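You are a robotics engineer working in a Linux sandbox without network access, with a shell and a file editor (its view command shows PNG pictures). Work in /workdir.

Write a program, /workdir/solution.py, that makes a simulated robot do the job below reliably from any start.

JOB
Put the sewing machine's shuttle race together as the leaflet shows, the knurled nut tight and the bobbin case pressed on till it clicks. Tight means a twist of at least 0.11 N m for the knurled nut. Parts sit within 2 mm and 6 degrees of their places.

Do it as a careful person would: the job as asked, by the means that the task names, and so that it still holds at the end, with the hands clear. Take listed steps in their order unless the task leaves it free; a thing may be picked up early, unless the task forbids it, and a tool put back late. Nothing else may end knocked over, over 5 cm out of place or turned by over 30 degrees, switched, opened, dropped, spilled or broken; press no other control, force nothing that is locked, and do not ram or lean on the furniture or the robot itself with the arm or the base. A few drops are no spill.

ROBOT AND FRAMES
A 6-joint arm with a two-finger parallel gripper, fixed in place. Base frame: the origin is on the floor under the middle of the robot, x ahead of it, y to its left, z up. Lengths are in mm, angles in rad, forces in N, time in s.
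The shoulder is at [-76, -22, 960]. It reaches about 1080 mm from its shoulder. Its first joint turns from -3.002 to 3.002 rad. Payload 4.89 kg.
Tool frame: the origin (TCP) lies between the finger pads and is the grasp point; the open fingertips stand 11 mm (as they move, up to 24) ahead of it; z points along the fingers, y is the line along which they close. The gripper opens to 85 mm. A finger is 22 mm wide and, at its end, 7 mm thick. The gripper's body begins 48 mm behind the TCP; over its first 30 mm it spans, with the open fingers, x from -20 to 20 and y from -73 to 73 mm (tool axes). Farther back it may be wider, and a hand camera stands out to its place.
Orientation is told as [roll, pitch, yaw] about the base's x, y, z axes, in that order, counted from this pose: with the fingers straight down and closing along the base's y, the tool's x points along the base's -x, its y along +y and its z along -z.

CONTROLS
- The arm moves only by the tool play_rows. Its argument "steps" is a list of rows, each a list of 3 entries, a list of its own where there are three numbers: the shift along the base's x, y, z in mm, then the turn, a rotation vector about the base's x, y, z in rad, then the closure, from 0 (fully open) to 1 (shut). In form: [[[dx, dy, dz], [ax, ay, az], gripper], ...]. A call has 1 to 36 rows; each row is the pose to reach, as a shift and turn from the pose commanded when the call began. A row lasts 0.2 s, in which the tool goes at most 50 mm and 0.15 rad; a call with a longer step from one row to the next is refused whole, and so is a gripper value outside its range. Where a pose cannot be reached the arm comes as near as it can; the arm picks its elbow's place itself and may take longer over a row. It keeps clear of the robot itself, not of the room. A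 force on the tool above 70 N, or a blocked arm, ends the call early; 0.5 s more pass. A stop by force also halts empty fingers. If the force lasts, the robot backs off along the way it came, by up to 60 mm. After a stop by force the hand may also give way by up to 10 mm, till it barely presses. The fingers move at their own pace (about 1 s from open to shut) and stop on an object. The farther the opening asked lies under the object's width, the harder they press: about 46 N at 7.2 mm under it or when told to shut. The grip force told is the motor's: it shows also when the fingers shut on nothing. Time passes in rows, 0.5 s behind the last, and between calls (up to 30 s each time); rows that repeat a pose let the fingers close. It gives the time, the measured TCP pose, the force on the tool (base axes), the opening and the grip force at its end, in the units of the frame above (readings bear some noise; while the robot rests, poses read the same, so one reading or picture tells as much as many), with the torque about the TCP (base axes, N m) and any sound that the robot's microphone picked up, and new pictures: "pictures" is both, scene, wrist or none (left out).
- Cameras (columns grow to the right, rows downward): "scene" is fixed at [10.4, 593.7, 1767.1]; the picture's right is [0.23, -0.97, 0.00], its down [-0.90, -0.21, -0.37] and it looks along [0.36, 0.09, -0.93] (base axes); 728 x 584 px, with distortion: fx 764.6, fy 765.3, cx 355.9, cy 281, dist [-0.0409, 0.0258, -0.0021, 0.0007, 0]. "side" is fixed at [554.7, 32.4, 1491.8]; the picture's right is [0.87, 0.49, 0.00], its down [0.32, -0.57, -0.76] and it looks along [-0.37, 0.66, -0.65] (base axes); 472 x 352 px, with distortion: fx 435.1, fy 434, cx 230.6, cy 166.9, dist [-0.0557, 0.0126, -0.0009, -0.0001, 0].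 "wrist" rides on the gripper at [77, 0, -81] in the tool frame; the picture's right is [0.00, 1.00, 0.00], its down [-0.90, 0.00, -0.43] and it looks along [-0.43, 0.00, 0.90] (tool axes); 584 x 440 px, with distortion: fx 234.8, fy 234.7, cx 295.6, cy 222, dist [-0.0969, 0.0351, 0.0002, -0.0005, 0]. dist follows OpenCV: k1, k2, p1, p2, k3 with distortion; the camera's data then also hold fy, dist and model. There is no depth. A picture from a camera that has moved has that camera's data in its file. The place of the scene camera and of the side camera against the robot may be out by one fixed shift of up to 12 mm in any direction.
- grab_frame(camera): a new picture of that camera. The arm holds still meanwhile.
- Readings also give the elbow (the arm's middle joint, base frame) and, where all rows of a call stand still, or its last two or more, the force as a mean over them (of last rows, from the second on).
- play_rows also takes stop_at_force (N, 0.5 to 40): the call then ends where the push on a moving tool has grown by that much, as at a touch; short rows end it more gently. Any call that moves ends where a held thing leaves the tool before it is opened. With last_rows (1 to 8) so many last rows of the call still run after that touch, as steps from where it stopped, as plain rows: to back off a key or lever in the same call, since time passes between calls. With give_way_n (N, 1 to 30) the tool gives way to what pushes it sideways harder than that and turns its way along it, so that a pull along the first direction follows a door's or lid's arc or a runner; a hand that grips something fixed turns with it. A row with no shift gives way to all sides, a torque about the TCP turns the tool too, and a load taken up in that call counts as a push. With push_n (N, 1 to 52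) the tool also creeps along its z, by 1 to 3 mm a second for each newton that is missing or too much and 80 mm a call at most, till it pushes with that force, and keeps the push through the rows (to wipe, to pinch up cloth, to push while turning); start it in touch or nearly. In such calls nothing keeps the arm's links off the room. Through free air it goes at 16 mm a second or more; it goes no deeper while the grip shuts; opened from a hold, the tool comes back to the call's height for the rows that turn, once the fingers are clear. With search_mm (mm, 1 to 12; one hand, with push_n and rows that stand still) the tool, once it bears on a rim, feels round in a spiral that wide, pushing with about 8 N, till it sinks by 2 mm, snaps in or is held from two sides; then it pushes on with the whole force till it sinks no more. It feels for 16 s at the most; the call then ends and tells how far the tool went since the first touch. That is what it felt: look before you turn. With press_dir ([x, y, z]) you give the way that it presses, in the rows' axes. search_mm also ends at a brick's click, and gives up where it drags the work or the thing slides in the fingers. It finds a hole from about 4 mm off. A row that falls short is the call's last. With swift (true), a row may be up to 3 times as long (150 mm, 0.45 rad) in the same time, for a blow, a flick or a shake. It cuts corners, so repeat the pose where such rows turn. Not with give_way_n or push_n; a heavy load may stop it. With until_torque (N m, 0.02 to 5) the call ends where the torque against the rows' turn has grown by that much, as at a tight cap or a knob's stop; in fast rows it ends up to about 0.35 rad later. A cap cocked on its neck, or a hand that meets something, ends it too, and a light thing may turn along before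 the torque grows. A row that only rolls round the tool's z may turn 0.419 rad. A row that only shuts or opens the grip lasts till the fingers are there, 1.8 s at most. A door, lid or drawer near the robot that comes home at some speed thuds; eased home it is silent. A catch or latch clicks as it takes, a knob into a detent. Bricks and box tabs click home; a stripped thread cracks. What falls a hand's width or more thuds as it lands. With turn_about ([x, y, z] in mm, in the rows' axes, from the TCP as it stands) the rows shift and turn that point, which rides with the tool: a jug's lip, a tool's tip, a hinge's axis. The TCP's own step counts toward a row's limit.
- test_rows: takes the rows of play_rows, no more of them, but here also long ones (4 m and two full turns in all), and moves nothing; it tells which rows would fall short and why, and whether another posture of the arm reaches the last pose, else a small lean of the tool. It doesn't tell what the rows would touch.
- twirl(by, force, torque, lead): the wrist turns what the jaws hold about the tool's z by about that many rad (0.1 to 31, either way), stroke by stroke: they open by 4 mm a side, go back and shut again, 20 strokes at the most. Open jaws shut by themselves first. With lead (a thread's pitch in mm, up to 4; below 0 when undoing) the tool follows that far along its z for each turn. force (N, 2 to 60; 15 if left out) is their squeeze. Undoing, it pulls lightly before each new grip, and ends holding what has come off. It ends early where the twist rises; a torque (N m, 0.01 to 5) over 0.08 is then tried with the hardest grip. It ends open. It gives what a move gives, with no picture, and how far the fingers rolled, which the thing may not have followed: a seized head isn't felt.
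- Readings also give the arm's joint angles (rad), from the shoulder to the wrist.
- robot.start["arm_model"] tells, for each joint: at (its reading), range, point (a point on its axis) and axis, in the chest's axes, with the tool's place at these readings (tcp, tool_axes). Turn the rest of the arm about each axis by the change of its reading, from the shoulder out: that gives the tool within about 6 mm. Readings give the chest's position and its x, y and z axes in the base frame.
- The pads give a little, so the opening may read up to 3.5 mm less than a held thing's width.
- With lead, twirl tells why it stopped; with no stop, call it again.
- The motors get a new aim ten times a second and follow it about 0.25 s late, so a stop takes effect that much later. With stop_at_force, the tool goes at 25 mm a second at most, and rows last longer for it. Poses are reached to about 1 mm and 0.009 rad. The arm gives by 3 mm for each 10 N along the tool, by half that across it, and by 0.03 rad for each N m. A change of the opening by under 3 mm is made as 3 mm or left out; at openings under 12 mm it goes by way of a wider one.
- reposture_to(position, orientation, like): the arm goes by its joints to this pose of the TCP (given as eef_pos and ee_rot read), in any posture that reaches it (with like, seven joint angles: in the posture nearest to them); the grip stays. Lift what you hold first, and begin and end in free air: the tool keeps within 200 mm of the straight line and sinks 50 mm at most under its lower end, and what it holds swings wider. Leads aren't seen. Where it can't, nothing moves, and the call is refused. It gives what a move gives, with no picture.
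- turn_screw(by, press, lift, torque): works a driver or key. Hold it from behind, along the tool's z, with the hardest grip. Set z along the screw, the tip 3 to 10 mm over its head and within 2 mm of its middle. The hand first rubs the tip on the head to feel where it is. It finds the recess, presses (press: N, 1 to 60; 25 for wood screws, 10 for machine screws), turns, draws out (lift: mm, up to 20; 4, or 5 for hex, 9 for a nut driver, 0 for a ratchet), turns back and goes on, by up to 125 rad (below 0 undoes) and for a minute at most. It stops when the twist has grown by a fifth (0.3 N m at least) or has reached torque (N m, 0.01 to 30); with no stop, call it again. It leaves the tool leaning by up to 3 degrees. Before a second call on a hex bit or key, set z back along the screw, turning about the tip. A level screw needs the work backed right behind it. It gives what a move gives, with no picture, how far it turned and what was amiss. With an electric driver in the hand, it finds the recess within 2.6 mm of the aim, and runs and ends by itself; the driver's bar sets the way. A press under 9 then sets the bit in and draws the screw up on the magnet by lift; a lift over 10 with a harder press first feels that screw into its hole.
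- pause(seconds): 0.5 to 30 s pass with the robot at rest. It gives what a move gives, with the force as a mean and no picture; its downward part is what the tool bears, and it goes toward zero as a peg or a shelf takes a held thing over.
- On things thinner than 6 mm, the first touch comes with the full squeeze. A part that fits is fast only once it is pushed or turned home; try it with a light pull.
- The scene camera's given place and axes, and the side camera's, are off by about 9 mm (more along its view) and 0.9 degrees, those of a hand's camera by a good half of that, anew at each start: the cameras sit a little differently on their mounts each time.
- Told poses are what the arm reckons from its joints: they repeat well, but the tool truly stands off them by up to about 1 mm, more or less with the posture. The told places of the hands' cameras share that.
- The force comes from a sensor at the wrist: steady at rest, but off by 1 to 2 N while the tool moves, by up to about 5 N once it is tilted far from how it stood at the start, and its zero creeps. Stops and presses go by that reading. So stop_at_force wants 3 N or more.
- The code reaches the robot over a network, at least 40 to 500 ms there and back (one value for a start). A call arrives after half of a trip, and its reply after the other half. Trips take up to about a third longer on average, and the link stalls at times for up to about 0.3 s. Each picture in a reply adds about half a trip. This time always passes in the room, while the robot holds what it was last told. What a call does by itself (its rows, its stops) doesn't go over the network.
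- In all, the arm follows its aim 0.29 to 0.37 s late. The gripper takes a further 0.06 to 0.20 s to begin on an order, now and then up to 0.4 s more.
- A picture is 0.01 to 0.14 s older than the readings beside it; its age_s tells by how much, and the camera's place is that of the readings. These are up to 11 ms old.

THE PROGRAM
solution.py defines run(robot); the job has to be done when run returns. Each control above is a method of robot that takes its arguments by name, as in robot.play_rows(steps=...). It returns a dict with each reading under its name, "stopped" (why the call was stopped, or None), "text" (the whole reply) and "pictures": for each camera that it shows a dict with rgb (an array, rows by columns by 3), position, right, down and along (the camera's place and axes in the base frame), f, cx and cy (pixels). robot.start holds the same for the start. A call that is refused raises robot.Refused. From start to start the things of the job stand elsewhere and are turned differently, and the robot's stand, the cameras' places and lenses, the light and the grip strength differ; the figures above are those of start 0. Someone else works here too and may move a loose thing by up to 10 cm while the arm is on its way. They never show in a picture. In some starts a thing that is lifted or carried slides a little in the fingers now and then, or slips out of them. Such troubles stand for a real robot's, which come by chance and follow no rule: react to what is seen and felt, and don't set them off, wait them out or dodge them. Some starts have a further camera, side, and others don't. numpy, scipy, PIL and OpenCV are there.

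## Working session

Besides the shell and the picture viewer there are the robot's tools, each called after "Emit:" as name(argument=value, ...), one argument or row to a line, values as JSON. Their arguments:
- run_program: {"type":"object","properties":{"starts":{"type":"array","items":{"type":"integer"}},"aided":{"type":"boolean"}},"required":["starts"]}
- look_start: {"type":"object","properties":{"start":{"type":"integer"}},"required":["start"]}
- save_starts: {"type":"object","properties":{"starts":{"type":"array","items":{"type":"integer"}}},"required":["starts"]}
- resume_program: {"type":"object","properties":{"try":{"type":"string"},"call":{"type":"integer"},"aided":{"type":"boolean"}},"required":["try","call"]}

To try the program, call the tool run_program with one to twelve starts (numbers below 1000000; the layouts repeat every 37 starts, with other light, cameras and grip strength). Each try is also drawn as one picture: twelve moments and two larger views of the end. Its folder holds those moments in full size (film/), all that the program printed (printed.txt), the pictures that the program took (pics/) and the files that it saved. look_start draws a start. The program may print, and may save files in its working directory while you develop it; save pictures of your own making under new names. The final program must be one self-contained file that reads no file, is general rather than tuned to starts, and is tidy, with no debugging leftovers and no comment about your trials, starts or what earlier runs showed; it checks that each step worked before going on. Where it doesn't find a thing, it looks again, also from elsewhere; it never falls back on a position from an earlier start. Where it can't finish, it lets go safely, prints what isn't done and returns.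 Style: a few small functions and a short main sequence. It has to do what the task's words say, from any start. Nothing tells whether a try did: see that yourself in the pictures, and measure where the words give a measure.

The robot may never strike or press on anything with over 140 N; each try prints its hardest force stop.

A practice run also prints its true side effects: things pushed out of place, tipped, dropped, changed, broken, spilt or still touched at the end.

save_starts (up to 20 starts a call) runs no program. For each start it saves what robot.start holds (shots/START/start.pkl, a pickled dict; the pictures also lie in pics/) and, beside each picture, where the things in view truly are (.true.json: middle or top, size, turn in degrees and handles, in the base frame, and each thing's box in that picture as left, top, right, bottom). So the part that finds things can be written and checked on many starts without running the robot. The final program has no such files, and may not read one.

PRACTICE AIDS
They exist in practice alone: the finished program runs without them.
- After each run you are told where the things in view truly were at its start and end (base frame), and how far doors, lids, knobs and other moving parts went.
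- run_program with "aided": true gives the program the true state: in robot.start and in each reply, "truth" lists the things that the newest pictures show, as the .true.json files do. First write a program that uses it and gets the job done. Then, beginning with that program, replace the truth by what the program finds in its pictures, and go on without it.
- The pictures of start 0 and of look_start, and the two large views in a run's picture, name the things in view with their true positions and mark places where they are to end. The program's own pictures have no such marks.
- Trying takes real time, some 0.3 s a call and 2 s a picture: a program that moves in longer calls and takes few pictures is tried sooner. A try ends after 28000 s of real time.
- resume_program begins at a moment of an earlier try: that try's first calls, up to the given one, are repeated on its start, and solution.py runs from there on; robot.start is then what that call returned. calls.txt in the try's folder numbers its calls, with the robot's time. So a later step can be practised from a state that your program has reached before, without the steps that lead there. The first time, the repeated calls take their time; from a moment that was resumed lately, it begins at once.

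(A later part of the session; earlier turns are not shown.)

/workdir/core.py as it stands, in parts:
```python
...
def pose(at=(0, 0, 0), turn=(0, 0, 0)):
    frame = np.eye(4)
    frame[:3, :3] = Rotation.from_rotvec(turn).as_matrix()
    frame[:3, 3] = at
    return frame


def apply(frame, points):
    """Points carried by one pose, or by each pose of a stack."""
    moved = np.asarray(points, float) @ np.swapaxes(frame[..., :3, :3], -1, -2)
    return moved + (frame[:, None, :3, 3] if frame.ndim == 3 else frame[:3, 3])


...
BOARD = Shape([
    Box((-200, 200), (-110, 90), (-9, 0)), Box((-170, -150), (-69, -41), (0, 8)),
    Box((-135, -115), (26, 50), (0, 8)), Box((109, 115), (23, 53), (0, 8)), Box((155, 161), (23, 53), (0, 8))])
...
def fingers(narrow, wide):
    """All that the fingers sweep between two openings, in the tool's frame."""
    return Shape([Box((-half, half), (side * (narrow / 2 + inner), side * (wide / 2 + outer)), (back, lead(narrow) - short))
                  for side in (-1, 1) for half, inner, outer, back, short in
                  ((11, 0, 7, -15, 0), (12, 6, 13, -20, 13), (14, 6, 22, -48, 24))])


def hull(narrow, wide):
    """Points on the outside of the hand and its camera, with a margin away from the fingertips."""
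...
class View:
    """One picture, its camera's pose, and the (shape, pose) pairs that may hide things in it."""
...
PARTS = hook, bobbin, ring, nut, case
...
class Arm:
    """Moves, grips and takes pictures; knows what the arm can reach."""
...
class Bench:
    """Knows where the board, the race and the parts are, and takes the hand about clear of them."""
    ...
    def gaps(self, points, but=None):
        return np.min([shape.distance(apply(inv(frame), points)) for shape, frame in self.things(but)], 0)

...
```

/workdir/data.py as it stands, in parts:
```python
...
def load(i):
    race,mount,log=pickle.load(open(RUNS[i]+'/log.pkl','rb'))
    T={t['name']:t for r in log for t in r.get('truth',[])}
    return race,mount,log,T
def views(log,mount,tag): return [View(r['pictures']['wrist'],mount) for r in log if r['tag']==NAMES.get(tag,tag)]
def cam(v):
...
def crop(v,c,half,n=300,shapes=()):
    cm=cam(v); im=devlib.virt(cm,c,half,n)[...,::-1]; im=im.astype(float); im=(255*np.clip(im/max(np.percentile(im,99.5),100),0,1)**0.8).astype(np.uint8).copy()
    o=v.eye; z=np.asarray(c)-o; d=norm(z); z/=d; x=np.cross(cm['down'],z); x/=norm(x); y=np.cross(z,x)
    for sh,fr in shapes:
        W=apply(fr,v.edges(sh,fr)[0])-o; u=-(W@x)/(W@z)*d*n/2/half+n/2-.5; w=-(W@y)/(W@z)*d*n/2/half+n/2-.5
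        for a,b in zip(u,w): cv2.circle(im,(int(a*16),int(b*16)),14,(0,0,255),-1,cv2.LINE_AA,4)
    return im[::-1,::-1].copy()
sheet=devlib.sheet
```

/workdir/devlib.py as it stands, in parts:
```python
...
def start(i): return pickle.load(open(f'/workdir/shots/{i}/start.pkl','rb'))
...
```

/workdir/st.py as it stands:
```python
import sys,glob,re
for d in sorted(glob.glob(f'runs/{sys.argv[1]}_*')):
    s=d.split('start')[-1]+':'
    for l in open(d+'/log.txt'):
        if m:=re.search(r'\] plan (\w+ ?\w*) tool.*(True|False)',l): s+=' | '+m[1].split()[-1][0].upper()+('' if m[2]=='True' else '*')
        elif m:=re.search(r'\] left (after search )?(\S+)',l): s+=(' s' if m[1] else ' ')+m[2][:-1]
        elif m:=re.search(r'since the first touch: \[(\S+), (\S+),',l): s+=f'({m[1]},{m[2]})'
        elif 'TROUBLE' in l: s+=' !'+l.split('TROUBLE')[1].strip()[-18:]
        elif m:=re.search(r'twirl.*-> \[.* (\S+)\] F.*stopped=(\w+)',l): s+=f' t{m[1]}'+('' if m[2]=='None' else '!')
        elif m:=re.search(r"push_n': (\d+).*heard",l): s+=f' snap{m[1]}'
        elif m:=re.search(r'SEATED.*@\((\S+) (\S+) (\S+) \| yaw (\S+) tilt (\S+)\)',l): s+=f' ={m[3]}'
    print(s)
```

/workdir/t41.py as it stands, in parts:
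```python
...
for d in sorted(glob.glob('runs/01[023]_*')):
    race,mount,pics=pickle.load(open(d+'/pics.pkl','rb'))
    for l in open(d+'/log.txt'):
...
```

```bash
cd /workdir && python3 st.py 018; grep -n -E "bobbin case" -A0 runs/018_start64/log.txt | cut -c1-230 | head -12; grep -B3 -m2 "TROUBLE" runs/018_start64/log.txt | cut -c1-260; tail -22 runs/018_start64/log.txt | cut -c1-260
```

```text
59: | H 0.5 =26.9 | B 0.4 =34.6 | R 0.4 =36.8 | N 5.5 t69.9 t70.2! =42.2 | C 1.2 snap34 =33.5
60: | H* | H -0.2 =26.2 | B -0.1 =34.1 | R 0.1 =36.6 | N 4.9 t71.4 t69.6 t69.8! =41.7 | C 0.7 snap34 =33.2
62: | H 10.3 0.4 =26.5 | B -0.0 =34.2 | R -0.2 =36.5 | N 3.9 t71.3 t69.2 =41.9 | C 0.7 snap34 =33.1
63: | H -0.2 =26.5 | B -0.7 =33.5 | R -0.3 =36.6 | N 4.8 t72.1 t70.4! =41.9 | C* | C 0.4 snap34 =32.8
64: | H 0.7 =26.5 | B -0.6 =34.1 | R 0.1 =36.5 | N 9.5 5.6 t72.8 t71.9 =42.4 | C* !to the bobbin case | C* !to the bobbin case | C* !to the bobbin case | C* !to the bobbin case | C* !to the bobbin case | C* !to the bobbin case | C* !to the bobbin case | C* !to the bobbin case | C* !to the bobbin case | C* !to the bobbin case | C* !to the bobbin case | C* !to the bobbin case | C* !to the bobbin case | C* !a move was stopped | C 0.5 snap34
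66: | H 3.2 3.2 3.0 3.2 2.9(-1.0,-2.9) s1.8 =26.4 | B 0.1 =33.9 | R -0.4 =36.6 | N 4.7 t70.7 t69.7 t69.4! =41.8 | C 1.4 snap24 =33.1
69: | H 0.3 =26.2 | B 0.0 =34.2 | R 1.1 =36.6 | N 6.6 t74.6 t72.5 t72.3! =41.8 | C 11.3 11.6 11.0 11.2 11.1(1.5,-0.8) s3.2 | C !to the bobbin case | C !to the bobbin case | C !to the bobbin case | C 1.3 snap34 =33.5
70: | H 0.5 =26.7 | B -0.0 =34.2 | R 0.0 =36.7 | N 10.0 6.2 t73.7 t72.3 t72.4! =42.6 | C* | C 1.2 snap34 =33.4
71: | H 9.9 -0.1 =26.4 | B -0.4 =34.0 | R -0.1 =36.5 | N 4.8 t74.4 t72.7 t72.6! =41.7 | C* | C* | C 0.8 snap24 =32.9
72: | H -0.3 =26.1 | B -0.0 =33.7 | R 0.2 =36.4 | N 5.3 t74.3 t72.7! =41.6 | C 10.6 10.9 11.0 10.8 11.0(2.0,0.3) s0.6 snap34 =33.0
73: | H !a move was stopped | H -0.0 =26.1 | B -0.3 =33.7 | R !g does not come up | R !a move was stopped | R !a move was stopped | R -0.3 =36.6 | N 4.9 t74.2 t71.5 t71.2! =41.7 | C 1.0 snap34 =33.4
91: | H 9.5 -0.2 =26.5 | B 0.1 =34.5 | R 0.3 =36.6 | N 5.4 t71.8 =42.2 | C* | C 1.4 snap24 =33.6
52:[164 p60 t548] inspect bobbin case @(-107.2 106.2 -9.3 | yaw -103.4 tilt 0.0) 0.65  TRUE mid(-99.5 104.8 -0.2) yaw -103 tilt 0
53:[164 p60 t548] plan bobbin case tool @(-105.9 104.0 18.5 | yaw 121.6 tilt 150.0) width 24.50 goal @(114.4 -24.2 0.0 | yaw -0.2 tilt 0.0) False  TRUE mid(-99.5 104.8 -0.2) yaw -103 tilt 0
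54:[170 p61 t577] before pick bobbin case @(-107.1 105.9 -9.2 | yaw -103.3 tilt 0.1) 0.64 (0.17 0.19 0.15 | -0.0 0.0 0.1)  TRUE mid(-99.5 104.8 -0.2) yaw -103 tilt 0
--
56:[171 p61 t578] TROUBLE the fingers met something on their way to the bobbin case
57:[180 p64 t599] inspect bobbin case @(-107.2 106.1 -9.2 | yaw -103.3 tilt 0.0) 0.66  TRUE mid(-99.5 104.8 -0.2) yaw -103 tilt 0
58:[180 p64 t599] plan bobbin case tool @(-105.8 103.9 18.6 | yaw 121.7 tilt 150.0) width 24.50 goal @(114.4 -24.2 0.0 | yaw -0.2 tilt 0.0) False  TRUE mid(-99.5 104.8 -0.2) yaw -103 tilt 0
59:[186 p65 t628] before pick bobbin case @(-107.2 105.7 -9.1 | yaw -103.2 tilt 0.1) 0.65 (0.41 0.12 0.13 | -0.1 -0.0 0.2)  TRUE mid(-99.5 104.8 -0.2) yaw -103 tilt 0
--
61:[187 p65 t630] TROUBLE the fingers met something on their way to the bobbin case
62:[196 p68 t650] inspect bobbin case @(-107.2 106.2 -8.9 | yaw -103.4 tilt 0.0) 0.64  TRUE mid(-99.5 104.8 -0.2) yaw -103 tilt 0
63:[196 p68 t650] plan bobbin case tool @(-105.9 104.0 18.9 | yaw 121.6 tilt 150.0) width 24.50 goal @(114.4 -24.2 0.0 | yaw -0.2 tilt 0.0) False  TRUE mid(-99.5 104.8 -0.2) yaw -103 tilt 0
[164 p60 t548] plan bobbin case tool @(-105.9 104.0 18.5 | yaw 121.6 tilt 150.0) width 24.50 goal @(114.4 -24.2 0.0 | yaw -0.2 tilt 0.0) False  TRUE mid(-99.5 104.8 -0.2) yaw -103 tilt 0
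[170 p61 t577] before pick bobbin case @(-107.1 105.9 -9.2 | yaw -103.3 tilt 0.1) 0.64 (0.17 0.19 0.15 | -0.0 0.0 0.1)  TRUE mid(-99.5 104.8 -0.2) yaw -103 tilt 0
   <171> play_rows {'stop_at_force': 6} -> [-104.1  100.6   25.4] F[0.1, 2.6, 0.7] M[-0.13, -0.05, 0.0] w35.6 g0.1 stopped=stopped in row 5: the force on the tool changed by as much as was aske :: 
[171 p61 t578] TROUBLE the fingers met something on their way to the bobbin case
--
[180 p64 t599] plan bobbin case tool @(-105.8 103.9 18.6 | yaw 121.7 tilt 150.0) width 24.50 goal @(114.4 -24.2 0.0 | yaw -0.2 tilt 0.0) False  TRUE mid(-99.5 104.8 -0.2) yaw -103 tilt 0
[186 p65 t628] before pick bobbin case @(-107.2 105.7 -9.1 | yaw -103.2 tilt 0.1) 0.65 (0.41 0.12 0.13 | -0.1 -0.0 0.2)  TRUE mid(-99.5 104.8 -0.2) yaw -103 tilt 0
   <187> play_rows {'stop_at_force': 6} -> [-104.2  100.9   25.3] F[-0.8, 1.9, 1.0] M[-0.19, -0.15, -0.05] w35.9 g0.0 stopped=stopped in row 5: the force on the tool changed by as much as was aske :: 
[187 p65 t630] TROUBLE the fingers met something on their way to the bobbin case
   <363> play_rows {'stop_at_force': 6} -> [-104.   101.    25.4] F[-1.5, 1.8, 0.4] M[-0.05, -0.23, -0.09] w35.9 g0.2 stopped=stopped in row 5: the force on the tool changed by as much as was aske :: 
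[363 p109 t1169] TROUBLE the fingers met something on their way to the bobbin case
[372 p112 t1190] inspect bobbin case @(-107.3 106.0 -9.0 | yaw -103.2 tilt 0.0) 0.64  TRUE mid(-99.5 104.8 -0.2) yaw -103 tilt 0
[372 p112 t1190] plan bobbin case tool @(-113.2 115.6 21.2 | yaw -58.2 tilt 165.0) width 24.50 goal @(114.4 -24.2 0.0 | yaw -0.2 tilt 0.0) False  TRUE mid(-99.5 104.8 -0.2) yaw -103 tilt 0
[376 p113 t1207] before pick bobbin case @(-107.3 106.3 -8.9 | yaw -103.2 tilt 0.0) 0.74 (-0.26 -0.10 0.10 | -0.0 0.0 -0.0)  TRUE mid(-99.5 104.8 -0.2) yaw -103 tilt 0
[379 p114 t1211] gripped bobbin case (0.64 -0.32 0.71 | -0.1 -0.5 0.0) 23.70  TRUE mid(-100.2 104.1 -0.2) yaw -103 tilt 0
   <381> play_rows {} -> [-112.4  112.1   64. ] F[0.5, -0.8, -1.3] M[0.0, 0.13, -0.06] w0.0 g28.0 stopped=stopped in row 2: the held thing left the tool; the commanded pose is  :: 
[381 p114 t1214] TROUBLE a move was stopped
[389 p117 t1232] inspect bobbin case @(-105.4 114.1 -9.3 | yaw -125.7 tilt 0.0) 0.67  TRUE mid(-98.7 109.7 -0.2) yaw -125 tilt 0
[389 p117 t1232] plan bobbin case tool @(-105.4 114.1 23.6 | yaw -65.7 tilt 180.0) width 24.50 goal @(0.3 -0.4 33.2 | yaw -0.0 tilt 0.0) True  TRUE mid(-98.7 109.7 -0.2) yaw -125 tilt 0
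[394 p118 t1251] before pick bobbin case @(-105.3 114.4 -9.3 | yaw -125.8 tilt 0.1) 0.71 (-0.23 -0.12 0.07 | -0.1 0.1 -0.0)  TRUE mid(-98.7 109.7 -0.2) yaw -125 tilt 0
[397 p119 t1255] gripped bobbin case (0.60 -0.53 -0.50 | -0.1 -0.2 0.1) 24.40  TRUE mid(-98.7 109.7 -0.2) yaw -125 tilt 0
[404 p120 t1268] in hand bobbin case @(0.8 -0.3 54.7 | yaw 12.6 tilt 0.3) 0.57 173.43 (0.01 0.14 -0.27 | 0.0 -0.2 -12.5) slid @(0.5 -0.7 54.4 | yaw 13.2 tilt 1.7) 0.59 184.85 0.27  TRUE mid(0.2 6.4 63.8) yaw 14 tilt 1
[404 p120 t1268] race (0.31 -0.12 0.00 | 0.0 0.0 -0.4) 0.41
   <409> play_rows {'stop_at_force': 4} -> [-0.6 -1.4 65.9] F[0.2, -0.4, 0.4] M[0.07, 0.05, 0.03] w23.9 g54.9 stopped=stopped in row 28: the force on the tool changed by as much as was ask :: 
[409 p122 t1278] left 0.57 (-0.31 -0.86 33.77 | 0.1 0.1 -0.1)
[419 p125 t1300] race (-0.24 0.17 0.00 | 0.0 0.0 0.3) 0.46
[419 p125 t1300] inspect bobbin case @(0.6 -0.4 34.3 | yaw -0.5 tilt 0.0) 0.61  TRUE mid(1.5 6.4 42.8) yaw 1 tilt 0
   <422> play_rows {'stop_at_force': 4} -> [ 0.3  0.  75.6] F[0.3, -0.1, 0.4] M[0.03, 0.01, 0.01] w0.0 g44.7 stopped=stopped in row 25: the force on the tool changed by as much as was ask :: 
   <423> play_rows {'push_n': 14} -> [ 0.1  0.4 75.1] F[-0.7, -1.4, 13.6] M[0.06, 0.01, 0.01] w0.0 g44.6 stopped=None :: mean force: [-0.96, -1.48, 12.27]
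   <424> play_rows {'push_n': 24} -> [ 0.   0.9 74.9] F[-1.9, -2.6, 23.7] M[-0.06, 0.03, 0.01] w0.0 g45.0 stopped=None :: mean force: [-1.55, -2.26, 21.76]
   <425> play_rows {'push_n': 34} -> [ 0.   1.  73.6] F[-3.7, -4.7, 34.2] M[-0.05, 0.04, 0.02] w0.0 g44.8 stopped=None :: mean force: [-3.4, -4.51, 31.67] / heard: snap
```

```bash
cd /workdir && grep -B4 "TROUBLE" runs/018_start69/log.txt | cut -c1-260; echo; grep -B4 -A2 "TROUBLE" runs/018_start73/log.txt | cut -c1-260
```

```text
[218 p80 t656] inspect bobbin case @(0.4 1.0 35.9 | yaw -11.4 tilt 6.9) 0.58  TRUE mid(1.2 7.6 45.9) yaw -13 tilt 7
[218 p80 t656] plan bobbin case tool @(-0.7 -2.8 68.6 | yaw -101.3 tilt 173.1) width 24.50 goal @(0.3 0.3 33.2 | yaw 0.0 tilt 0.0) True  TRUE mid(1.2 7.6 45.9) yaw -13 tilt 7
[224 p81 t677] before pick bobbin case @(0.3 1.0 35.9 | yaw -12.5 tilt 7.0) 0.59 (-0.06 0.03 -0.01 | 0.1 -0.1 -1.1)  TRUE mid(1.2 7.6 45.9) yaw -13 tilt 7
   <225> play_rows {'stop_at_force': 6} -> [-0.9 -2.7 75.8] F[-0.6, 0.3, 0.6] M[-0.04, -0.06, -0.01] w35.3 g0.1 stopped=stopped in row 5: the force on the tool changed by as much as was aske :: 
[225 p81 t679] TROUBLE the fingers met something on their way to the bobbin case
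--
[234 p84 t698] inspect bobbin case @(0.7 0.9 36.1 | yaw -12.8 tilt 6.7) 0.60  TRUE mid(1.8 7.7 45.9) yaw -13 tilt 6
[234 p84 t698] plan bobbin case tool @(-0.2 -2.8 68.7 | yaw -87.7 tilt 173.3) width 24.50 goal @(0.3 0.3 33.2 | yaw -0.0 tilt 0.0) True  TRUE mid(1.8 7.7 45.9) yaw -13 tilt 6
[238 p85 t718] before pick bobbin case @(0.9 0.9 36.1 | yaw -13.1 tilt 6.8) 0.57 (0.22 0.01 0.05 | 0.1 -0.1 -0.2)  TRUE mid(1.8 7.7 45.9) yaw -13 tilt 6
   <239> play_rows {'stop_at_force': 6} -> [-0.5 -3.4 75.8] F[-0.5, 0.4, 0.4] M[-0.06, -0.06, -0.01] w36.1 g0.1 stopped=stopped in row 5: the force on the tool changed by as much as was aske :: 
[239 p85 t720] TROUBLE the fingers met something on their way to the bobbin case
--
[248 p88 t740] inspect bobbin case @(0.8 1.0 36.0 | yaw -13.7 tilt 6.9) 0.61  TRUE mid(1.8 7.5 45.9) yaw -13 tilt 6
[248 p88 t740] plan bobbin case tool @(-0.2 -2.8 68.7 | yaw -88.6 tilt 173.1) width 24.50 goal @(0.3 0.3 33.2 | yaw -0.0 tilt 0.0) True  TRUE mid(1.8 7.5 45.9) yaw -13 tilt 6
[253 p89 t760] before pick bobbin case @(0.9 0.9 36.1 | yaw -13.5 tilt 6.9) 0.62 (0.10 -0.07 0.03 | 0.1 -0.0 0.3)  TRUE mid(1.8 7.5 45.9) yaw -13 tilt 6
   <254> play_rows {'stop_at_force': 6} -> [-0.  -4.1 75.5] F[-1.0, -0.1, 1.8] M[-0.08, -0.06, 0.01] w36.1 g0.1 stopped=stopped in row 5: the force on the tool changed by as much as was aske :: 
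[254 p89 t762] TROUBLE the fingers met something on their way to the bobbin case

[30 p15 t98] plan shuttle hook tool @(130.2 60.3 38.8 | yaw -175.5 tilt 163.2) width 5.00 goal @(0.0 0.0 26.5 | yaw 0.0 tilt 0.0) True  TRUE mid(122.4 56.4 16.3) yaw -174 tilt 18
[36 p16 t119] before pick shuttle hook @(120.7 60.0 6.0 | yaw -175.2 tilt 16.7) 0.65 (-0.35 0.22 0.10 | 0.1 0.0 0.3)  TRUE mid(122.4 56.4 16.3) yaw -174 tilt 18
[39 p17 t123] gripped shuttle hook (0.13 0.19 0.12 | 0.5 -0.2 0.3) 5.30  TRUE mid(123.1 55.7 16.3) yaw -174 tilt 17
   <42> play_rows {} -> [130.1  59.4  71.4] F[0.1, 0.2, 0.0] M[0.01, 0.02, -0.01] w0.0 g34.6 stopped=stopped in row 1: the held thing left the tool; the commanded pose is  :: 
[42 p17 t126] TROUBLE a move was stopped
[50 p20 t142] inspect shuttle hook @(112.3 79.8 0.2 | yaw -134.5 tilt 0.0) 0.71  TRUE mid(113.1 76.9 10.3) yaw -135 tilt 0
[50 p20 t142] plan shuttle hook tool @(112.3 79.8 34.4 | yaw -164.5 tilt 180.0) width 5.00 goal @(0.0 0.0 26.5 | yaw 0.0 tilt 0.0) True  TRUE mid(113.1 76.9 10.3) yaw -135 tilt 0
--
[115 p42 t284] plan race ring tool @(239.5 -56.7 25.0 | yaw 171.0 tilt 180.0) width 14.20 goal @(-0.0 0.0 36.6 | yaw 0.0 tilt 0.0) True  TRUE mid(197.6 -50.8 6.3) yaw 171 tilt 0
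[120 p43 t308] before pick race ring @(199.0 -50.2 0.5 | yaw 170.7 tilt 0.2) 0.66 (0.11 -0.11 0.13 | -0.1 0.2 -0.2)  TRUE mid(197.6 -50.8 6.3) yaw 171 tilt 0
[123 p44 t312] gripped race ring (-0.57 0.21 -0.05 | 0.2 -0.4 0.2) 13.90  TRUE mid(197.6 -50.8 6.3) yaw 170 tilt 0
   <124> play_rows {'stop_at_force': 7} -> [238.3 -57.5  37.1] F[0.2, 0.3, -1.1] M[-0.06, 0.03, -0.01] w0.0 g29.0 stopped=stopped in row 4: the held thing left the tool; the commanded pose is  :: 
[124 p44 t314] TROUBLE the race ring does not come up
[132 p47 t329] inspect race ring @(201.7 -50.7 -0.0 | yaw 170.0 tilt 10.6) 0.64  TRUE mid(201.9 -50.8 6.3) yaw 170 tilt 11
[132 p47 t329] plan race ring tool @(203.2 -74.1 29.5 | yaw 80.2 tilt 169.4) width 14.90 goal @(-0.0 0.0 36.6 | yaw 0.0 tilt 0.0) True  TRUE mid(201.9 -50.8 6.3) yaw 170 tilt 11
[137 p48 t357] before pick race ring @(201.6 -50.7 0.0 | yaw 170.0 tilt 10.5) 0.63 (0.08 0.07 0.02 | 0.1 0.1 0.0)  TRUE mid(201.9 -50.8 6.3) yaw 170 tilt 11
[140 p49 t361] gripped race ring (0.77 -0.39 0.50 | -0.3 -0.0 0.3) 15.10  TRUE mid(201.9 -50.8 6.3) yaw 169 tilt 11
   <142> play_rows {} -> [202.3 -75.3  71.7] F[0.2, 0.0, 0.0] M[0.02, 0.03, -0.03] w0.0 g27.4 stopped=stopped in row 2: the held thing left the tool; the commanded pose is  :: 
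[142 p49 t364] TROUBLE a move was stopped
[151 p52 t384] inspect race ring @(199.6 -59.1 0.3 | yaw 167.9 tilt 0.0) 0.66  TRUE mid(199.1 -59.3 6.3) yaw 168 tilt 0
[151 p52 t384] plan race ring tool @(239.7 -67.6 25.0 | yaw 167.9 tilt 180.0) width 14.20 goal @(-0.0 0.0 36.6 | yaw 0.0 tilt 0.0) True  TRUE mid(199.1 -59.3 6.3) yaw 168 tilt 0
[157 p53 t408] before pick race ring @(199.6 -59.2 0.4 | yaw 167.8 tilt 0.2) 0.65 (-0.00 0.16 0.10 | -0.1 0.2 -0.2)  TRUE mid(199.1 -59.3 6.3) yaw 168 tilt 0
[160 p54 t412] gripped race ring (0.17 -0.33 -0.05 | -0.2 0.3 0.1) 13.90  TRUE mid(199.1 -59.3 6.3) yaw 167 tilt 0
   <162> play_rows {} -> [239.6 -68.   57.5] F[0.1, 0.6, -0.6] M[-0.09, 0.01, -0.01] w0.0 g29.2 stopped=stopped in row 1: the held thing left the tool; the commanded pose is  :: 
[162 p54 t414] TROUBLE a move was stopped
[170 p57 t429] inspect race ring @(204.0 -59.7 -0.4 | yaw 168.9 tilt 10.0) 0.63  TRUE mid(204.0 -59.9 5.3) yaw 169 tilt 10
[170 p57 t429] plan race ring tool @(204.7 -83.1 29.2 | yaw 79.1 tilt 170.0) width 14.90 goal @(-0.0 0.0 36.6 | yaw 0.0 tilt 0.0) True  TRUE mid(204.0 -59.9 5.3) yaw 169 tilt 10
```

```bash
cd /workdir && cat > t46.py <<'E'
from data import *
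ims=[]
for run,ks,c in (('runs/018_start64',(59,61,65),(-107,106,0)),('runs/018_start69',(79,81,89),(0,0,48))):
    race,mount,pics=pickle.load(open(run+'/pics.pkl','rb'))
    for k in ks:
        p=pics[k-1]; v=View(p['pictures']['wrist'],mount)
        im=crop(v,apply(race,c),55,520); cv2.putText(im,str(k),(5,20),0,0.7,(0,255,255),2); ims.append(im)
cv2.imwrite('v/a.png',sheet(ims,3))
E
OMP_NUM_THREADS=1 python3 t46.py
```

```text
(no output)
```

View /workdir/v/a.png

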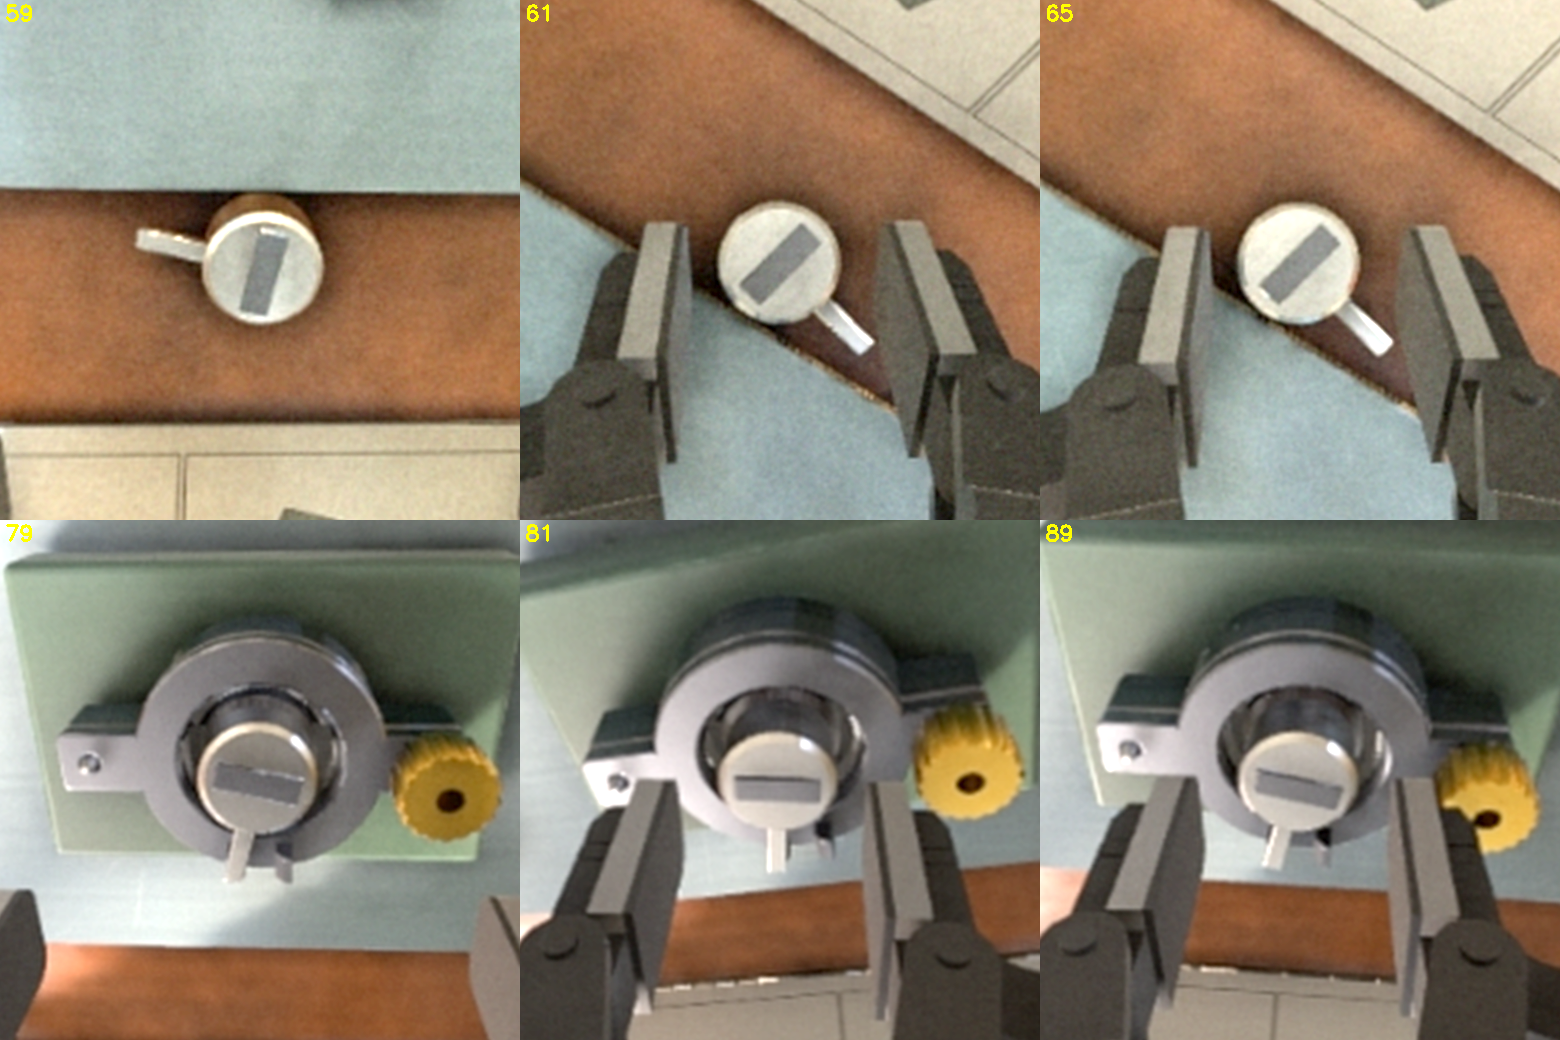

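```bash
cd /workdir && cat > t47.py <<'E'
from data import *
for run,k,fit in (('runs/018_start64',61,True),('runs/018_start69',81,True),('runs/018_start69',89,True)):
    race,mount,pics=pickle.load(open(run+'/pics.pkl','rb'))
    p=pics[k-1]; race=p['race']; t=p['tool']
    class R: start=devlib.start(int(run[-2:])%37)
    b=Bench(Arm(R)); b.race=b.board=race; b.fitted={q:pose(q.seat) for q in PARTS[:4]}
    F=fingers(35.5,35.5)
    for d in (11,14,18):
        tt=t@pose(d*Z); H=hull(24.5,35.5); g=b.gaps(apply(tt,H)); g2=b.gaps(apply(tt,F.points))
        print(run,d,'hull',g.min().round(1),H[g.argmin()].round(1),'fingers',g2.min().round(1),F.points[g2.argmin()].round(1),apply(inv(race)@tt,F.points[g2.argmin()]).round(1))
    v=View(p['pictures']['wrist'],mount)
    cv2.imwrite(f'v/f{k}.png',crop(v,apply(t,(0,0,12)),45,700,[(F,t),(BOARD,race)]))
cv2.imwrite('v/a.png',np.hstack([cv2.imread(f'v/f{k}.png') for k in (61,81)]))
E
OMP_NUM_THREADS=1 python3 t47.py; grep survey runs/018_start64/log.txt | cut -c1-200
```

```text
runs/018_start64 11 hull 0.1 [-11.  -24.8  23.5] fingers 0.1 [-11.  -23.9  22.5] [-125.4   90.1   -0. ]
runs/018_start64 14 hull 1.4 [-11.  -24.8  23.5] fingers -0.0 [-11.  -24.8  20.1] [-126.3   90.    -0.6]
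runs/018_start64 18 hull 1.7 [-11.  -25.8  13.5] fingers 0.0 [-11.  -24.8  15.4] [-126.2   89.7    0. ]
runs/018_start69 11 hull 3.7 [ 5.5 24.8 23.5] fingers 3.5 [ 7.1 24.8 22.5] [-25.2  -2.4  52. ]
runs/018_start69 14 hull 2.5 [ 5.5 25.8 13.5] fingers 3.6 [ 7.1 24.8 22.5] [-25.1  -2.   49.1]
runs/018_start69 18 hull 1.6 [ 0.  12.2 23.5] fingers 0.7 [12.  29.9  9.5] [-31.4  -6.9  57.3]
runs/018_start69 11 hull 4.0 [ 0.  25.8 13.5] fingers 4.0 [-2.4 24.8 22.5] [-24.5   0.5  52. ]
runs/018_start69 14 hull 2.9 [ 0.  12.2 23.5] fingers 4.0 [ 8.2 30.8  9.5] [-30.6 -11.3  60.6]
runs/018_start69 18 hull 1.5 [ 0.  12.2 23.5] fingers 0.5 [ 3.8 30.8  9.5] [-30.6  -6.3  57.1]
[12 p6 t28] survey [0.56, 0.51, 0.54, 0.54, 0.58] race [378.3 619.4 767.2] -44.80 mount (-7.24 2.87 1.43 | -0.6 0.4 -0.0) (-0.09 -0.60 0.00 | 0.0 0.0 -0.1)
```

View /workdir/v/a.png

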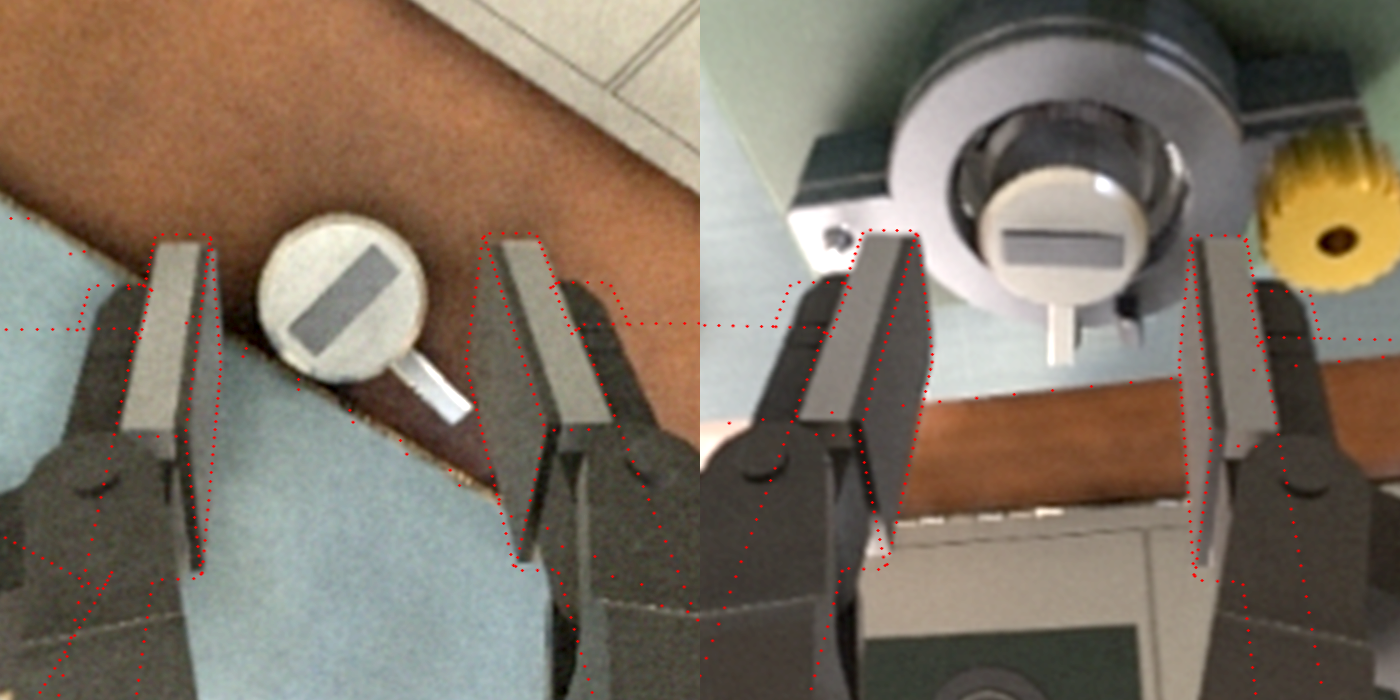

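```bash
cd /workdir && grep -A22 "\[254 p89" runs/018_start69/log.txt | cut -c1-230 | head -12; grep -h -B8 "left after search" runs/018_start69/log.txt runs/018_start72/log.txt runs/018_start66/log.txt | grep -v "^   <.*stop_at" | cut -c1-420; grep -h "in hand bobbin case" runs/018_start69/log.txt runs/018_start72/log.txt | cut -c1-260;  grep -h "SEATED" runs/018_start69/log.txt runs/018_start72/log.txt | cut -c1-200
```

```text
[254 p89 t762] TROUBLE the fingers met something on their way to the bobbin case
[263 p92 t781] race (0.02 0.04 0.00 | 0.0 0.0 -0.0) 0.47
[263 p92 t781] inspect bobbin case @(1.0 1.0 36.2 | yaw -14.0 tilt 6.8) 0.60  TRUE mid(1.8 7.5 45.9) yaw -13 tilt 6
[263 p92 t781] plan bobbin case tool @(-0.1 -2.8 68.8 | yaw -88.9 tilt 173.2) width 24.50 goal @(0.3 0.3 33.2 | yaw 0.0 tilt 0.0) True  TRUE mid(1.8 7.5 45.9) yaw -13 tilt 6
[268 p93 t801] before pick bobbin case @(0.9 0.9 36.2 | yaw -13.6 tilt 6.9) 0.59 (-0.00 -0.11 0.06 | 0.1 -0.0 0.4)  TRUE mid(1.8 7.5 45.9) yaw -13 tilt 6
[271 p94 t805] gripped bobbin case (-0.03 -0.20 -0.30 | -0.0 -0.2 -0.0) 23.60  TRUE mid(1.8 7.5 45.9) yaw -13 tilt 7
[276 p95 t811] in hand bobbin case @(0.5 0.1 54.2 | yaw 0.4 tilt 0.5) 0.54 140.60 (-0.06 0.03 0.15 | 0.0 0.0 -0.0) slid @(0.5 0.1 54.2 | yaw 0.3 tilt 0.6) 0.54 141.81 0.04  TRUE mid(0.4 7.5 63.9) yaw 1 tilt 1
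[276 p95 t811] race (0.32 0.13 0.00 | 0.0 0.0 0.2) 0.45
   <281> play_rows {'stop_at_force': 4} -> [ 0.4 -0.1 67.3] F[-0.5, 0.9, 0.4] M[-0.11, -0.08, 0.01] w23.6 g46.8 stopped=stopped in row 26: the force on the tool changed by as much as was ask :: 
[281 p97 t820] left 1.30 (0.36 0.14 34.50 | 0.2 -0.1 0.1)
[291 p100 t841] race (-0.33 -0.15 0.00 | 0.0 0.0 -0.3) 0.49
[291 p100 t841] inspect bobbin case @(0.5 -0.0 34.5 | yaw 1.3 tilt 0.0) 0.60  TRUE mid(0.4 7.5 43.9) yaw 1 tilt 0
[198 p74 t619] left 11.66 (0.41 0.92 44.86 | -0.4 0.1 0.0)
[201 p75 t623] left 11.06 (-0.20 0.97 44.26 | 0.3 0.0 0.1)
[204 p76 t626] left 11.26 (0.29 0.75 44.46 | -0.1 -0.3 0.1)
[207 p77 t630] left 11.16 (0.26 0.39 44.36 | -0.0 0.5 0.0)
   <208> play_rows {'push_n': 9, 'search_mm': 2.5} -> [ 2.5  0.9 69.1] F[-0.7, 0.8, 1.4] M[-0.05, -0.09, 0.01] w23.9 g46.9 stopped=stopped in row 5: it sank and bears again, or is held from two sides;  :: mean force: [-1.54, 0.06, 6.88] / the tool went since the first touch: [1.5, -0.8, -8.0]
[208 p77 t635] left after search 3.26 (1.94 1.38 36.47 | 0.4 0.6 -0.1)
--
[180 p65 t606] left 10.91 (-0.23 -0.88 44.12 | -0.2 0.1 -0.3)
[183 p66 t610] left 11.01 (-1.04 0.35 44.21 | 0.3 -0.3 0.2)
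[186 p67 t614] left 10.81 (-0.23 -0.74 44.02 | -0.2 0.1 0.1)
[189 p68 t618] left 11.01 (-0.22 -0.44 44.22 | 0.2 0.2 -0.3)
   <190> play_rows {'push_n': 9, 'search_mm': 2.5} -> [ 1.6  1.4 66.7] F[-0.4, 0.4, 0.9] M[-0.01, -0.04, 0.02] w24.4 g56.8 stopped=stopped in row 5: it sank and bears again, or is held from two sides;  :: mean force: [-0.8, -0.48, 6.16] / the tool went since the first touch: [2.0, 0.3, -10.1]
[190 p68 t624] left after search 0.61 (1.03 1.18 33.82 | -0.3 0.4 -0.3)
--
[52 p21 t142] left 3.28 (0.12 0.43 29.78 | 0.4 -0.1 -0.4)
[55 p22 t148] left 3.08 (-0.10 -0.02 29.58 | -0.0 0.2 0.1)
[58 p23 t152] left 3.28 (0.01 -0.22 29.78 | -0.2 -0.4 0.1)
[61 p24 t158] left 2.98 (0.11 -0.09 29.48 | -0.0 0.2 -0.4)
   <62> play_rows {'push_n': 9, 'search_mm': 2.5} -> [ 1.5 -2.7 63.1] F[-0.1, -0.2, 0.6] M[0.0, 0.01, 0.0] w4.8 g46.2 stopped=stopped in row 5: it sank and bears again, or is held from two sides;  :: mean force: [0.35, -1.32, 7.49] / the tool went since the first touch: [-1.0, -2.9, -0.7]
[62 p24 t164] left after search 1.88 (1.37 -2.25 28.38 | 0.7 0.6 0.2)
[190 p71 t610] in hand bobbin case @(0.2 -0.9 54.8 | yaw -0.8 tilt 0.4) 0.52 138.74 (-0.14 -0.05 -0.27 | 0.0 -0.0 0.8) slid @(0.4 -1.4 54.3 | yaw -1.6 tilt 0.9) 0.52 138.75 0.29  TRUE mid(0.6 6.9 63.9) yaw -1 tilt 1
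[276 p95 t811] in hand bobbin case @(0.5 0.1 54.2 | yaw 0.4 tilt 0.5) 0.54 140.60 (-0.06 0.03 0.15 | 0.0 0.0 -0.0) slid @(0.5 0.1 54.2 | yaw 0.3 tilt 0.6) 0.54 141.81 0.04  TRUE mid(0.4 7.5 63.9) yaw 1 tilt 1
[172 p62 t594] in hand bobbin case @(-1.8 -0.4 54.1 | yaw -0.3 tilt 0.2) 0.60 186.30 (0.16 0.33 0.19 | -0.0 -0.1 -0.1) slid @(-1.8 -0.5 54.2 | yaw -0.4 tilt 0.2) 0.60 187.12 0.07  TRUE mid(-1.8 6.3 63.5) yaw -1 tilt 0
[57 p23 t159] SEATED shuttle hook @(0.2 -0.1 26.2 | yaw 0.3 tilt 0.0) (0.22 -0.06 26.18 | -0.0 -0.0 0.3)  TRUE mid(0.0 4.0 36.9) yaw 1 tilt 0
[88 p34 t227] SEATED bobbin @(0.3 0.3 34.2 | yaw 70.0 tilt 0.0) (0.33 0.25 34.16 | 0.0 -0.0 70.0)  TRUE mid(0.3 1.1 39.9) yaw -1 tilt 0
[120 p45 t299] SEATED race ring @(-0.1 0.3 36.6 | yaw 0.3 tilt 0.0) (-0.10 0.27 36.59 | -0.0 -0.0 0.3)  TRUE mid(0.2 1.2 42.9) yaw 0 tilt 0
[153 p56 t524] SEATED knurled nut @(-37.8 0.3 41.8 | yaw -5.5 tilt 0.0) (-37.80 0.35 41.81 | -0.0 -0.0 -5.5)  TRUE mid(-38.3 0.7 49.9) yaw 62 tilt 0
[308 p103 t886] SEATED bobbin case @(0.4 0.4 33.5 | yaw 0.9 tilt 0.0) (0.37 0.40 33.53 | 0.0 -0.0 0.9)  TRUE mid(0.2 8.4 42.9) yaw 1 tilt 0
[57 p23 t154] SEATED shuttle hook @(-0.1 -0.5 26.1 | yaw -0.6 tilt 0.0) (-0.13 -0.51 26.13 | -0.0 0.0 -0.6)  TRUE mid(0.6 2.9 36.5) yaw 0 tilt 0
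[90 p34 t230] SEATED bobbin @(-0.4 -0.5 33.7 | yaw 42.8 tilt 0.0) (-0.45 -0.53 33.68 | 0.0 -0.0 42.8)  TRUE mid(-0.1 -0.6 39.5) yaw -1 tilt 0
[121 p45 t317] SEATED race ring @(0.1 0.6 36.4 | yaw 0.1 tilt 0.0) (0.07 0.58 36.36 | -0.0 -0.0 0.1)  TRUE mid(0.7 0.2 42.5) yaw 0 tilt 0
[153 p56 t553] SEATED knurled nut @(-37.9 -0.0 41.6 | yaw 35.0 tilt 0.0) (-37.90 -0.05 41.55 | -0.0 0.0 35.0)  TRUE mid(-37.8 -0.1 49.5) yaw 111 tilt 0
[219 p74 t702] SEATED bobbin case @(0.3 0.5 33.0 | yaw -0.5 tilt 0.0) (0.25 0.46 33.03 | -0.0 0.0 -0.5)  TRUE mid(1.0 7.3 42.5) yaw -1 tilt 0
```

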